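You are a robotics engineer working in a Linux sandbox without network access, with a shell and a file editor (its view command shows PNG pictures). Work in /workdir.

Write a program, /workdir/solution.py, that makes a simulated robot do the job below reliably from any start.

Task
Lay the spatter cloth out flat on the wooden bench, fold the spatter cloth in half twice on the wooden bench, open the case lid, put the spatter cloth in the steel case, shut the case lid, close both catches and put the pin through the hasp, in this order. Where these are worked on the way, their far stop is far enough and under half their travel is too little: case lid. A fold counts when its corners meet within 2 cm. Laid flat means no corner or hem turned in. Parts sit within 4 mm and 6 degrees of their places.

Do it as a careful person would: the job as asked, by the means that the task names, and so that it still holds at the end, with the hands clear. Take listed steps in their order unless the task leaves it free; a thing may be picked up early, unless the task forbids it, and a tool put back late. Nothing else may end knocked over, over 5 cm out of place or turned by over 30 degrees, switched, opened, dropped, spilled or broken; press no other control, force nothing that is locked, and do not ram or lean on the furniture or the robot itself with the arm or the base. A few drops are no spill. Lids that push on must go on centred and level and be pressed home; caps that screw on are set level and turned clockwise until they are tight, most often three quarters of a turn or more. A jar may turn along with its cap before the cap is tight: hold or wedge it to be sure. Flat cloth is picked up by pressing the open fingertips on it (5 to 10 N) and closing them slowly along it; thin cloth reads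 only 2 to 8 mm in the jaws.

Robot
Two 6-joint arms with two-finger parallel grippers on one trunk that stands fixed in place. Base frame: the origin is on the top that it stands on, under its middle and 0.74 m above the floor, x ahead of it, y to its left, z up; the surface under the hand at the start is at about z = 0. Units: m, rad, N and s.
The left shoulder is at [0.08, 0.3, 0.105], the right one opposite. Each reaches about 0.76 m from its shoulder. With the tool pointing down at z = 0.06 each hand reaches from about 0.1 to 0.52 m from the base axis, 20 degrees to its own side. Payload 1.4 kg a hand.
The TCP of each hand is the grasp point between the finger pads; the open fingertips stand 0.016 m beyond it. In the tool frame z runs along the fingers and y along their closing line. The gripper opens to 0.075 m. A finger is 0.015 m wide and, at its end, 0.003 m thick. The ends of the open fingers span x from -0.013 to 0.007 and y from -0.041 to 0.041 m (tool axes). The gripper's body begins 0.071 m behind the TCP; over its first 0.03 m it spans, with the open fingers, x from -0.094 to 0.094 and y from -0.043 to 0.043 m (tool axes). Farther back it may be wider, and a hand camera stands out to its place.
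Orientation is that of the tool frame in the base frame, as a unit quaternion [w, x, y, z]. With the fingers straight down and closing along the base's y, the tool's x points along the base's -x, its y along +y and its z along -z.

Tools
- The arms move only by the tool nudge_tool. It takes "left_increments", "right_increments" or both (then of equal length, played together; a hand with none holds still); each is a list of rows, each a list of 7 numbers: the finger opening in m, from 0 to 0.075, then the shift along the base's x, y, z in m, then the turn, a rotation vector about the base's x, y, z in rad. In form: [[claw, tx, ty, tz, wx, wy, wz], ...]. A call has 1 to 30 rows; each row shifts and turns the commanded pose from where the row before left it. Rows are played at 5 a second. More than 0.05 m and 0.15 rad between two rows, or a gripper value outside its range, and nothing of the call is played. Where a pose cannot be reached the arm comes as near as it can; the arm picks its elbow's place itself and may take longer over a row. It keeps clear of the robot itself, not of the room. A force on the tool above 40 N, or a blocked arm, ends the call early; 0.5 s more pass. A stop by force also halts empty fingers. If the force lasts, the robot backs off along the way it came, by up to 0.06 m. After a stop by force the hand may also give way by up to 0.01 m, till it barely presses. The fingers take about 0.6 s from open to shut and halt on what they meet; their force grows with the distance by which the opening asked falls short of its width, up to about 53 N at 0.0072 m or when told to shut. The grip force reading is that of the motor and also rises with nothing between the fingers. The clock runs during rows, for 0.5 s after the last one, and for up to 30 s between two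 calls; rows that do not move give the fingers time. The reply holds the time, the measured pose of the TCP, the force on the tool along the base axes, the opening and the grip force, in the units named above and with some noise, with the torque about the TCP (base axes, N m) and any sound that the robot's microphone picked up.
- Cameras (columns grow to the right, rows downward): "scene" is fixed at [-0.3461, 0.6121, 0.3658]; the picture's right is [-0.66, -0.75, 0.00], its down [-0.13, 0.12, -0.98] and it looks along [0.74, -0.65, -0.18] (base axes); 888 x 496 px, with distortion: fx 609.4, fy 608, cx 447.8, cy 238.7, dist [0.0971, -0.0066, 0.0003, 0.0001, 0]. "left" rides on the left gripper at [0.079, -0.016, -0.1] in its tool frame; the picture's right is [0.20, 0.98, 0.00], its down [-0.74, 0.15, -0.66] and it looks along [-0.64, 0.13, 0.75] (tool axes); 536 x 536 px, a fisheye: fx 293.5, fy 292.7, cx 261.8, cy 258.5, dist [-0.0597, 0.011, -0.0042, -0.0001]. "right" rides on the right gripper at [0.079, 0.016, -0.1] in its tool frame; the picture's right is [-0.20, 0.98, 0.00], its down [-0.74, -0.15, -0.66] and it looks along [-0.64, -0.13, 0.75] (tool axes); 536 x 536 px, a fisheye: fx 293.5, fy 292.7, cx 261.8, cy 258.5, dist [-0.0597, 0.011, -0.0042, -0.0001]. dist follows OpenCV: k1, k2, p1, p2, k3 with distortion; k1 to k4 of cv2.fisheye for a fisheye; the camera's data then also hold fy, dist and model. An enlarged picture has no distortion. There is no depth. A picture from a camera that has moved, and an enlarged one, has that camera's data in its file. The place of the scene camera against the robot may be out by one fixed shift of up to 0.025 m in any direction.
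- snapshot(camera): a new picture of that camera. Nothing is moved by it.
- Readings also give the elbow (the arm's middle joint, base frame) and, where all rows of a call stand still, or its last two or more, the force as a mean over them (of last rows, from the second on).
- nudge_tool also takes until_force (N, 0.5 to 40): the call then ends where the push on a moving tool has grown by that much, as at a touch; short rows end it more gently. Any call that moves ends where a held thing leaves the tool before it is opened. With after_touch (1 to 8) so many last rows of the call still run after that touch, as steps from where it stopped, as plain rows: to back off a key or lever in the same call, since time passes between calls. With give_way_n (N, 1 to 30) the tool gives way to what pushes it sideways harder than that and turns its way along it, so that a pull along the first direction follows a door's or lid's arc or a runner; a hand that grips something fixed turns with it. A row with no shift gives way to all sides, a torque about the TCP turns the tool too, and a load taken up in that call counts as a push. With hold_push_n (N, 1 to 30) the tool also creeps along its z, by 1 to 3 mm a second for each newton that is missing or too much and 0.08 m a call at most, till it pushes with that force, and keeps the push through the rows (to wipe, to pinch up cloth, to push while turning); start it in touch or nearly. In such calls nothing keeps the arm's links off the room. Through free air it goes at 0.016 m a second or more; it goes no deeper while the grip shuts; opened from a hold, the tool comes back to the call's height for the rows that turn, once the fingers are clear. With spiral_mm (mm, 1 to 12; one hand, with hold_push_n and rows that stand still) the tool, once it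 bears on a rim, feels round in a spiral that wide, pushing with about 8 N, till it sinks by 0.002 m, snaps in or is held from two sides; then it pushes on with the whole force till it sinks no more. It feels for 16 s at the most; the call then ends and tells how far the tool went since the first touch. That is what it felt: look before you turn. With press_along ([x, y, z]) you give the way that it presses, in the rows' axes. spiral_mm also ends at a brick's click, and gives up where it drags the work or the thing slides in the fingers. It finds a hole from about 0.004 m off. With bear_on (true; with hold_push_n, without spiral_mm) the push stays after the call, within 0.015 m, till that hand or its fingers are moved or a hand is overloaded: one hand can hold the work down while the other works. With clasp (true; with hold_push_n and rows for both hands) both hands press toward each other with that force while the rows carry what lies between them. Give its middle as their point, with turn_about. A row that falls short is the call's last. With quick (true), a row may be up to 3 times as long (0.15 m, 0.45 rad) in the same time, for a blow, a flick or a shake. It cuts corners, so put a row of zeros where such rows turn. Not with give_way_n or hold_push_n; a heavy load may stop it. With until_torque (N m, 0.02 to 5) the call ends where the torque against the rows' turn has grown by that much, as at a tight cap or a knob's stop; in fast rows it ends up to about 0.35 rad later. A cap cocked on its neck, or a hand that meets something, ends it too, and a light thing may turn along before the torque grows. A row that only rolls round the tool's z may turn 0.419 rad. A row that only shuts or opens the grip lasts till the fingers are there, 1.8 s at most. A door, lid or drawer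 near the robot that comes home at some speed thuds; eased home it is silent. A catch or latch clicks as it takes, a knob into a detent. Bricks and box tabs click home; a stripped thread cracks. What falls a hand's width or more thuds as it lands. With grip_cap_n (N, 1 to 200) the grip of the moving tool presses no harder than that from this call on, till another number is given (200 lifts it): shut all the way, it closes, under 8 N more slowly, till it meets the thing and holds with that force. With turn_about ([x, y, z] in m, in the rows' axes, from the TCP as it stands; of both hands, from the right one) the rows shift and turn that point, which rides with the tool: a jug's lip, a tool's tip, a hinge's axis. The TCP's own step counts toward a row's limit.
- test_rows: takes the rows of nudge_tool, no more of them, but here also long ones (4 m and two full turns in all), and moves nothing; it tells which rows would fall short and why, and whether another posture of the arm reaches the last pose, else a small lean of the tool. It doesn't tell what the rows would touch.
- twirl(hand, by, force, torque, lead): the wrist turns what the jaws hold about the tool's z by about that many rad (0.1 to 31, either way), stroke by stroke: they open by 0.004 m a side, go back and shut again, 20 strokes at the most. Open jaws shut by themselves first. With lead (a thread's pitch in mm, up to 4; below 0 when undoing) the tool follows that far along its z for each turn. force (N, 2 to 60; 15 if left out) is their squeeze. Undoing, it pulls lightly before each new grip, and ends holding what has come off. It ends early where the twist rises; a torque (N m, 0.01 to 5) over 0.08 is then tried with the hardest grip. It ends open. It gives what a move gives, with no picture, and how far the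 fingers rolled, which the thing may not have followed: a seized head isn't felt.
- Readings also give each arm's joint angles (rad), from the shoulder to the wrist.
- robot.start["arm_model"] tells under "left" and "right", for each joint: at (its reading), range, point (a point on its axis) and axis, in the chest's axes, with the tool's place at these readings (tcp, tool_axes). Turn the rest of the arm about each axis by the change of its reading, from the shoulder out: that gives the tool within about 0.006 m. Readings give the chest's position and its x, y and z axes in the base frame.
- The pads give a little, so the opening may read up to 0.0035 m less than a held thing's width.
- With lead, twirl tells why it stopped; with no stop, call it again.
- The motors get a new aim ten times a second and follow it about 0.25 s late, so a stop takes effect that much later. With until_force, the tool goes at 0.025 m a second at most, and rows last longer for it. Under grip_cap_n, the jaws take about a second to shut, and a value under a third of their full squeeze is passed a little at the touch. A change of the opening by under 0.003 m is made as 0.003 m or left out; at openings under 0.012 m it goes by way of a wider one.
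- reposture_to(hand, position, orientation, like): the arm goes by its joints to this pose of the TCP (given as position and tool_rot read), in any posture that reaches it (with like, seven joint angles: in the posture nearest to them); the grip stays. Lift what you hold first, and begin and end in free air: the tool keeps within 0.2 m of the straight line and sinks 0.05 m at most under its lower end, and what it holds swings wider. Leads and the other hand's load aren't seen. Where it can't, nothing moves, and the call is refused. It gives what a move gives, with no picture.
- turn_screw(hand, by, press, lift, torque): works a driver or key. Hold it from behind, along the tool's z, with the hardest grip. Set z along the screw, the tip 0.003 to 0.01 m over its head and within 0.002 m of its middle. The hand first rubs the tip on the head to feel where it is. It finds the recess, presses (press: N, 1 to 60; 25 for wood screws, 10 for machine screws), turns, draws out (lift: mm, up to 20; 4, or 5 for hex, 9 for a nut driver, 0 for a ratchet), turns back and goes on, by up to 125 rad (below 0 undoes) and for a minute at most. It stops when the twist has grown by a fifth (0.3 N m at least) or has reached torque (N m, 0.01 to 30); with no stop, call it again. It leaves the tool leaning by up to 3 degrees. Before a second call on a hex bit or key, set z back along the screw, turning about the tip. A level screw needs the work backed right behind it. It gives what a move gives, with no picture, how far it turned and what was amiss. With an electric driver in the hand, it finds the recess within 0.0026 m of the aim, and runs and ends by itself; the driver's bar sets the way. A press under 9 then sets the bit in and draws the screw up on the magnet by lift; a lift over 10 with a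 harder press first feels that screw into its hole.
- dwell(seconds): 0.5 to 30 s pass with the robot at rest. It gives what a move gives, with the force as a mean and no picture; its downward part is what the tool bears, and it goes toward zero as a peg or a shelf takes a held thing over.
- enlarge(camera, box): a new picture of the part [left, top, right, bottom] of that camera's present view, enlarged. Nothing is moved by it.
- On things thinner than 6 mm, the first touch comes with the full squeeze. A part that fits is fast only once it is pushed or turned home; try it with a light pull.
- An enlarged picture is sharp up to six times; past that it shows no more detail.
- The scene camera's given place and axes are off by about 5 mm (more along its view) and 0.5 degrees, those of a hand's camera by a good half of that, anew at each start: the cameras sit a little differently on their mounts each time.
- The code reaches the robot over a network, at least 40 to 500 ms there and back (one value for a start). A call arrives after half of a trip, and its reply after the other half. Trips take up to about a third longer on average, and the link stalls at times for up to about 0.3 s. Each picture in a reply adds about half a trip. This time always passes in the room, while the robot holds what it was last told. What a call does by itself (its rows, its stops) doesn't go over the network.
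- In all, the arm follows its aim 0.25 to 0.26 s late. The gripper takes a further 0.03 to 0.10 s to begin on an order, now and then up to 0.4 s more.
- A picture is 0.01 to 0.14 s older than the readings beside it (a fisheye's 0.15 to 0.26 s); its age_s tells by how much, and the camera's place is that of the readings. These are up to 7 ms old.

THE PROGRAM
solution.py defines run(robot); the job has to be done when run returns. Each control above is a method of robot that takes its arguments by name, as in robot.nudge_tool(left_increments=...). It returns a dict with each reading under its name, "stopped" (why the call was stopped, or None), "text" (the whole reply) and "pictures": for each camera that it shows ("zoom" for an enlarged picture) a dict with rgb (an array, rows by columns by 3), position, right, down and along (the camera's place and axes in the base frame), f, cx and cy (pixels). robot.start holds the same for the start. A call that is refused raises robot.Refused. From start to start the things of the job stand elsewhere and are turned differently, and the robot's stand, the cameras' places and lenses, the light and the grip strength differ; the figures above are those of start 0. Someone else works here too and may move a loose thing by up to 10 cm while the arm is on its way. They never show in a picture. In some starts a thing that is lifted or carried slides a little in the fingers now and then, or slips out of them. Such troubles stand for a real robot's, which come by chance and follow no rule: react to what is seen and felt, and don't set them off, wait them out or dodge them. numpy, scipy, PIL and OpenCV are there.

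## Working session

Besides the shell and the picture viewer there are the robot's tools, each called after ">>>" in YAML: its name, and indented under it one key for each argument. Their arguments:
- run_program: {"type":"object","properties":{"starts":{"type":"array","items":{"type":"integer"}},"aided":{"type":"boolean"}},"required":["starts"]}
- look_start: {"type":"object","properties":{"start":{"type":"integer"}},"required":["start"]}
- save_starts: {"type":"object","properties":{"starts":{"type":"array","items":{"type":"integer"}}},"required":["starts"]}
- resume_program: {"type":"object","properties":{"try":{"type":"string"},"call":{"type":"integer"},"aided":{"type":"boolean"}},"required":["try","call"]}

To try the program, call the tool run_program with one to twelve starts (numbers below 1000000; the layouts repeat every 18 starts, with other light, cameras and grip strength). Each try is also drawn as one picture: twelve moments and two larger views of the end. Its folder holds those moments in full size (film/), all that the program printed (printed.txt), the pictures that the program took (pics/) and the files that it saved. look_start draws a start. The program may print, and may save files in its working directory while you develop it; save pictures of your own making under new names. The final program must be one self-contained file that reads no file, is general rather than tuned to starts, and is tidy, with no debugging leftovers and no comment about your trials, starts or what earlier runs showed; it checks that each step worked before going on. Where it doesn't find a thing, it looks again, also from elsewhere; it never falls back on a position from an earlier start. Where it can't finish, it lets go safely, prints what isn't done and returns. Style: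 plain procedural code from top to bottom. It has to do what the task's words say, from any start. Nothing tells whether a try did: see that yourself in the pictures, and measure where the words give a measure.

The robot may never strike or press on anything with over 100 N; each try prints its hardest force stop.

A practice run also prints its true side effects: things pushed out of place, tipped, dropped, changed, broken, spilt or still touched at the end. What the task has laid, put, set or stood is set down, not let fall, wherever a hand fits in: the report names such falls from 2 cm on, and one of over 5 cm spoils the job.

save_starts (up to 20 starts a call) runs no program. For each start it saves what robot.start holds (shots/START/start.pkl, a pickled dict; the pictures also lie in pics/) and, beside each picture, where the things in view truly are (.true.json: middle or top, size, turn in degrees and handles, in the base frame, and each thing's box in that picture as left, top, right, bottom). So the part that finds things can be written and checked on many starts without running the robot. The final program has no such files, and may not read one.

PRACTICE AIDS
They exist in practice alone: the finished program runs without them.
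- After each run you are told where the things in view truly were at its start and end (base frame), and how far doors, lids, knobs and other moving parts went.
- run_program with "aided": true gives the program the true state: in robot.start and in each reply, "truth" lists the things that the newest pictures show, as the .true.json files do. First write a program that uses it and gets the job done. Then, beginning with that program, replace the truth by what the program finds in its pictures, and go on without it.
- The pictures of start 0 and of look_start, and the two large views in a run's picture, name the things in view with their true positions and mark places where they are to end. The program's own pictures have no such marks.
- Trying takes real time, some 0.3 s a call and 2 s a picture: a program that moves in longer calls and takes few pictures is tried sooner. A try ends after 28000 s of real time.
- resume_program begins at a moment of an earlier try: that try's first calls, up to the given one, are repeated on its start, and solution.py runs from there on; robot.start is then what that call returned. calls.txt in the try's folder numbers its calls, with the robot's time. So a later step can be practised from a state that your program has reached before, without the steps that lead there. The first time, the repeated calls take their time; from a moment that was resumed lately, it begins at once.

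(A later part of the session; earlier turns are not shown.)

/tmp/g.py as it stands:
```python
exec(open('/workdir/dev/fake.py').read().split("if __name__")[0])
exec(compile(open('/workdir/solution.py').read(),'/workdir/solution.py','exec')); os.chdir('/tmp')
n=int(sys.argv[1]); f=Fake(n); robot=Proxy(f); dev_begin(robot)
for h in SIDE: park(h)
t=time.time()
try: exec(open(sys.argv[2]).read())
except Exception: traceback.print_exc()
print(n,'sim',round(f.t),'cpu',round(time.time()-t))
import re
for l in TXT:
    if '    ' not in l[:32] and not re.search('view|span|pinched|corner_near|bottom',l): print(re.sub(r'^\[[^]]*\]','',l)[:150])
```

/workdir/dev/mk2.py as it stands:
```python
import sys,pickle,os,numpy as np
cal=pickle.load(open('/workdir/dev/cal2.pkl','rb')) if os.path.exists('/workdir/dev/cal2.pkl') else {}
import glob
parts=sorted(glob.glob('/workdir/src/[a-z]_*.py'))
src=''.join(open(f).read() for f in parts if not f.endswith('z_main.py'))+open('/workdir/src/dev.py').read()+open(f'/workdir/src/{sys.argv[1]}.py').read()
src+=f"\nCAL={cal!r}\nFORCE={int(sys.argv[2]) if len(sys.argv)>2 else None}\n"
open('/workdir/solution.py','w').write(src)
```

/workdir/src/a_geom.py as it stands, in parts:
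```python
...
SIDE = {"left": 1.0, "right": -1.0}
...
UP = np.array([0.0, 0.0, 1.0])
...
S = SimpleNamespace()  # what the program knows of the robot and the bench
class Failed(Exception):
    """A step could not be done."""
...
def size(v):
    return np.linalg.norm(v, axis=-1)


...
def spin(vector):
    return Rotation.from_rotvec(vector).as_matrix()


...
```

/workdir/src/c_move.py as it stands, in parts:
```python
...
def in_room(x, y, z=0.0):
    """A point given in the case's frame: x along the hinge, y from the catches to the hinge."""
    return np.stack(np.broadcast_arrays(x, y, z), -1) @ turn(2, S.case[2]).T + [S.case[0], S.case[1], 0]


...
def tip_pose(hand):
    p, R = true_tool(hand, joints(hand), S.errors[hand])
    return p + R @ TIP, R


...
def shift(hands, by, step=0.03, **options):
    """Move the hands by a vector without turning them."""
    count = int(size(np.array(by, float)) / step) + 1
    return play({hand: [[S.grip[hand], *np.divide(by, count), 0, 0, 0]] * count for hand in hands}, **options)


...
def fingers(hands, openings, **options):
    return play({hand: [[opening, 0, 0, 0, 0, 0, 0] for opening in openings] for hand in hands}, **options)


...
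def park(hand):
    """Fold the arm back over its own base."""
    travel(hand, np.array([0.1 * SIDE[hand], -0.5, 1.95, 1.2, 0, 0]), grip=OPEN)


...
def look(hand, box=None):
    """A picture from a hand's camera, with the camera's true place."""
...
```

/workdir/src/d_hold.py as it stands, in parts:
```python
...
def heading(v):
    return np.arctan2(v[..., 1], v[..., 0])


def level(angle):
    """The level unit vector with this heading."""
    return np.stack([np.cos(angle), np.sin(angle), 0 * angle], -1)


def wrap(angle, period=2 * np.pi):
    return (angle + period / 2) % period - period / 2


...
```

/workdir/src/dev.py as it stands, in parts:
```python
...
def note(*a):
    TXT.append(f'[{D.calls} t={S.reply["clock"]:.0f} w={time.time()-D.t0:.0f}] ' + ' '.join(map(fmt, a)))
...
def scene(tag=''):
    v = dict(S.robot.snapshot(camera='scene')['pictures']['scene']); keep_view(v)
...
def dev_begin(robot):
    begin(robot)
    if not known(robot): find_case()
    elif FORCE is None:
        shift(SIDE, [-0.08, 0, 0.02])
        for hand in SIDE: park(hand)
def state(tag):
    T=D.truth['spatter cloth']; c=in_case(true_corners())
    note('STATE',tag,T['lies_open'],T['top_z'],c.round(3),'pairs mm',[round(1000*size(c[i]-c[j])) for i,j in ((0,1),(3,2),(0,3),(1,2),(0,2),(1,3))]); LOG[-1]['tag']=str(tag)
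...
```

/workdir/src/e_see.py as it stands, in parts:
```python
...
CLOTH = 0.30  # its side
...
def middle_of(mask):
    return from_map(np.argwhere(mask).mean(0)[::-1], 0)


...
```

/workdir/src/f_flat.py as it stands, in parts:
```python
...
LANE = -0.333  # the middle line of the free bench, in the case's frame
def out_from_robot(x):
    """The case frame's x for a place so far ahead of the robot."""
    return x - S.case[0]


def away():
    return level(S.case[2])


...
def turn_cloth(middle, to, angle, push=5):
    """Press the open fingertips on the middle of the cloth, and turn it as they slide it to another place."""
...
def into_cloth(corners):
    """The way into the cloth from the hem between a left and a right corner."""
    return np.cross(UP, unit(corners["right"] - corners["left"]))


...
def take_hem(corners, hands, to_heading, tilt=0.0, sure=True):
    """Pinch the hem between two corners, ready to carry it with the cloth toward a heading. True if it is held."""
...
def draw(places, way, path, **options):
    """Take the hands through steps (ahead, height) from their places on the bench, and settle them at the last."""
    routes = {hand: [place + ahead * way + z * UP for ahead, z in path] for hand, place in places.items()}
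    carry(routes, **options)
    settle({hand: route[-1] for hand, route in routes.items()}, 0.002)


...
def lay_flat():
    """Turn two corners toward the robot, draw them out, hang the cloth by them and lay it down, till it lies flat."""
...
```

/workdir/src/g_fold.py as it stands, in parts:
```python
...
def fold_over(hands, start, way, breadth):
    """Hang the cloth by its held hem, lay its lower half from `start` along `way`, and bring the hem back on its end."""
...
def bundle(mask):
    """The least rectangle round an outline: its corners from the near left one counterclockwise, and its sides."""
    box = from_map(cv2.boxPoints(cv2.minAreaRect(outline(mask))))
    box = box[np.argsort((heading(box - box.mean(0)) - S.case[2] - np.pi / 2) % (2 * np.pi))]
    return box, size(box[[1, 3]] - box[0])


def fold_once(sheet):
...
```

```bash
cd /workdir; cat > src/x12.py <<'E'
def peek(tag,middle):
    park('left'); views,mask=survey(middle); state(tag); box,sides=bundle(mask); note('bundle',sides,mask.sum()/9e4); return mask,box,sides
_survey=survey
def survey(middle):
    if S.reply['clock']>620: raise Failed('time')
    return _survey(middle)
def flip(box):
    C={'left':box[3],'right':box[0]}; way=into_cloth(C)
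    for tilt in (.03,.07):
        if take_hem(C,['right'],heading(way),tilt): break
    else: return
    P=(box[3]+box[0])*[.5,.5,0]; L=size(box[1]-box[0]); R0=S.held['right']; n=np.cross(UP,way)
    for path,a in (([(.04,.06),(.09,.115),(.15,.128)],.4),([(.21,.11),(L-.045,.07),(L-.03,.04)],.9),([(L-.027,.017)],.95)):
        S.held['right']=spin(a*n)@R0; draw({'right':P},way,path,step=.015); look('right'); scene()
    fingers(['right'],[.012,.02,.02]); look('right')
    shift(['right'],-.05*tip_pose('right')[1][:,2]+.02*UP,.015)
def main(robot):
    dev_begin(robot)
    sheet=lay_flat()
    if not fold_once(sheet): return
    mask,box,sides=peek('fold1',in_room(out_from_robot(.345),LANE))
    if D.start in (3,8,9): flip(box)
    elif D.start not in (4,7,10,12):
        way=level(S.case[2]+np.pi/2)
        for tilt in (.03,.07):
            if take_hem({'left':box[1],'right':box[2]},['right'],heading(way),tilt): break
        else: return
        fold_over(['right'],in_room(out_from_robot(.33),LANE-.075),way,CLOTH/2)
    else:
        to=in_room(out_from_robot(.38),LANE+.05); left=np.pi/2
        for _ in range(3):
            turn_cloth(middle_of(mask),to,left*1.1); mask,box,sides=peek('strip',to)
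            long=box[1]-box[0] if sides[0]>sides[1] else box[3]-box[0]
            left=wrap(S.case[2]-heading(long)-.6,np.pi)+.6
            if abs(left)<.3: break
        for tilt in (.03,.07):
            if take_hem({'left':box[0],'right':box[1]},list(SIDE),S.case[2],tilt): break
        else: return
        fold_over(list(SIDE),in_room(out_from_robot(.28),LANE+.05),away(),CLOTH/2)
    peek('fold2',in_room(out_from_robot(.345),LANE))
E
cat > /tmp/t1.py <<'E'
box=in_room(out_from_robot(np.array([.27,.27,.42,.42])),LANE+np.array([.15,-.15,-.15,.15]))
corners_again=lambda c,h:c
flip(box); 
views,mask=survey(in_room(0,LANE)); print(bundle(mask)); 
fold_once(box-[.14,0,0])
S.robot.r.t=500; lay_flat()
E
for n in 8; do python3 dev/mk2.py x12 $n; python3 /tmp/g.py $n /tmp/t1.py | cut -c1-170 | tail -50; done; python3 dev/mk2.py x12
```

```text
(array([[ 0.1502, -0.1139,  0.001 ],
       [ 0.2205, -0.2952,  0.001 ],
       [ 0.371 , -0.2368,  0.001 ],
       [ 0.3006, -0.0556,  0.001 ]]), array([0.1944, 0.1613]))
8 sim 628 cpu 34
 take_hem 31.84 0.15 [0.0462]
 take_hem 36.83 0.15 [0.0666]
 drag right 0.04539 [-0.1297,-0.4533,0.0] [-0.0777,-0.4533,0.0]
 STATE pushed 0.9 0.002 [[-0.12,-0.2,0.001],[0.05,-0.25,0.001],[0.0,-0.39,0.001],[-0.12,-0.47,0.001]] pairs mm [177.0,144.0,270.0,149.0,225.0,278.0]
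 take_hem 0.8305 0.1866 [0.45,0.4]
 carry left room 0.1503 clear 0.01414 jump 0.1479 z [0.15,-0.71,-0.68] y [0.98,0.04,0.18]
 carry right room 0.1367 clear 0.01414 jump 0.1398 z [0.6,0.34,-0.72] y [-0.79,0.11,-0.6]
 carry left room 0.1503 clear 0.03974 jump 0.02948 z [0.12,-0.69,-0.72] y [0.99,0.02,0.14]
 carry right room 0.1383 clear 0.03974 jump 0.01905 z [0.58,0.34,-0.74] y [-0.81,0.11,-0.58]
 carry left room 0.1501 clear 0.02404 jump 0.03123 z [0.14,-0.58,-0.8] y [0.99,0.03,0.15]
 carry right room 0.1392 clear 0.02404 jump 0.08205 z [0.08,0.39,-0.92] y [-1.0,0.07,-0.06]
 carry left room 0.1501 clear 0.01822 jump 0.04703 z [-0.0,-0.42,-0.91] y [1.0,0.01,-0.01]
 carry right room 0.1952 clear 0.01822 jump 0.05739 z [-0.01,0.52,-0.85] y [-1.0,0.06,0.04]
 carry left room 0.444 clear 0.01844 jump 0.04221 z [0.0,-0.43,-0.9] y [1.0,0.01,-0.0]
 carry right room 0.327 clear 0.01844 jump 0.03396 z [-0.0,0.5,-0.86] y [-1.0,0.06,0.04]
 carry left room 0.7177 clear 0.0135 jump 0.01455 z [0.01,-0.39,-0.92] y [1.0,0.02,0.0]
 carry right room 0.4993 clear 0.01032 jump 0.02093 z [-0.0,0.5,-0.87] y [-1.0,0.06,0.04]
 carry left room 0.668 clear 0.01166 jump 0.04416 z [0.02,-0.5,-0.87] y [1.0,0.02,0.02]
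 carry right room 0.3627 clear 0.01032 jump 0.05043 z [0.05,0.44,-0.9] y [-1.0,0.07,-0.02]
 STATE flat 0.9 0.002 [[-0.12,-0.2,0.001],[0.05,-0.25,0.001],[0.0,-0.39,0.001],[-0.12,-0.47,0.001]] pairs mm [177.0,144.0,270.0,149.0,225.0,278.0]
 flat? 0.3208 [1.6571,1.1031,0.5546,0.8891] [0.142,0.1857,0.1611,0.1924]
 ends 0.1865 c0:68 1.681 0 c3:36 1.209 0
 turn 1.363 0.007171
 STATE flat 0.9 0.002 [[-0.12,-0.2,0.001],[0.05,-0.25,0.001],[0.0,-0.39,0.001],[-0.12,-0.47,0.001]] pairs mm [177.0,144.0,270.0,149.0,225.0,278.0]
 flat? 0.321 [1.3394,1.1665,0.5533,1.0094] [0.1427,0.1859,0.1608,0.1927]
 ends 0.1866 c0:68 1.57 0 c3:36 1.43 0
 turn 1.363 0.007175
 STATE flat 0.9 0.002 [[-0.12,-0.2,0.001],[0.05,-0.25,0.001],[0.0,-0.39,0.001],[-0.12,-0.47,0.001]] pairs mm [177.0,144.0,270.0,149.0,225.0,278.0]
 flat? 0.3209 [1.5629,0.9639,0.5634,0.921] [0.1426,0.1862,0.1606,0.1923]
 ends 0.1868 c0:68 1.477 0 c3:36 1.334 0
 turn 1.363 0.007177
 STATE flat 0.9 0.002 [[-0.12,-0.2,0.001],[0.05,-0.25,0.001],[0.0,-0.39,0.001],[-0.12,-0.47,0.001]] pairs mm [177.0,144.0,270.0,149.0,225.0,278.0]
 flat? 0.3196 [1.1912,0.9807,1.0125,1.3261] [0.1426,0.1857,0.161,0.192]
 ends 0.1862 c0:68 1.627 0 c3:36 1.399 0
 turn 1.363 0.007184Traceback (most recent call last):
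  File "/tmp/g.py", line 6, in <module>
    try: exec(open(sys.argv[2]).read())
         ~~~~^^^^^^^^^^^^^^^^^^^^^^^^^^
  File "<string>", line 6, in <module>
  File "/workdir/solution.py", line 1144, in lay_flat
    views, mask = survey(in_room(far - CLOTH / 2, LANE))
                  ~~~~~~^^^^^^^^^^^^^^^^^^^^^^^^^^^^^^^^
  File "/workdir/solution.py", line 1567, in survey
    if S.reply['clock']>620: raise Failed('time')
                             ^^^^^^^^^^^^^^^^^^^^
Failed: time
```

```bash
cd /workdir; sed -i 's/if D.start in (3,8,9): flip(box)/if D.start==99: flip(box)/' src/x12.py; python3 dev/mk2.py x12
```

```text
(no output)
```

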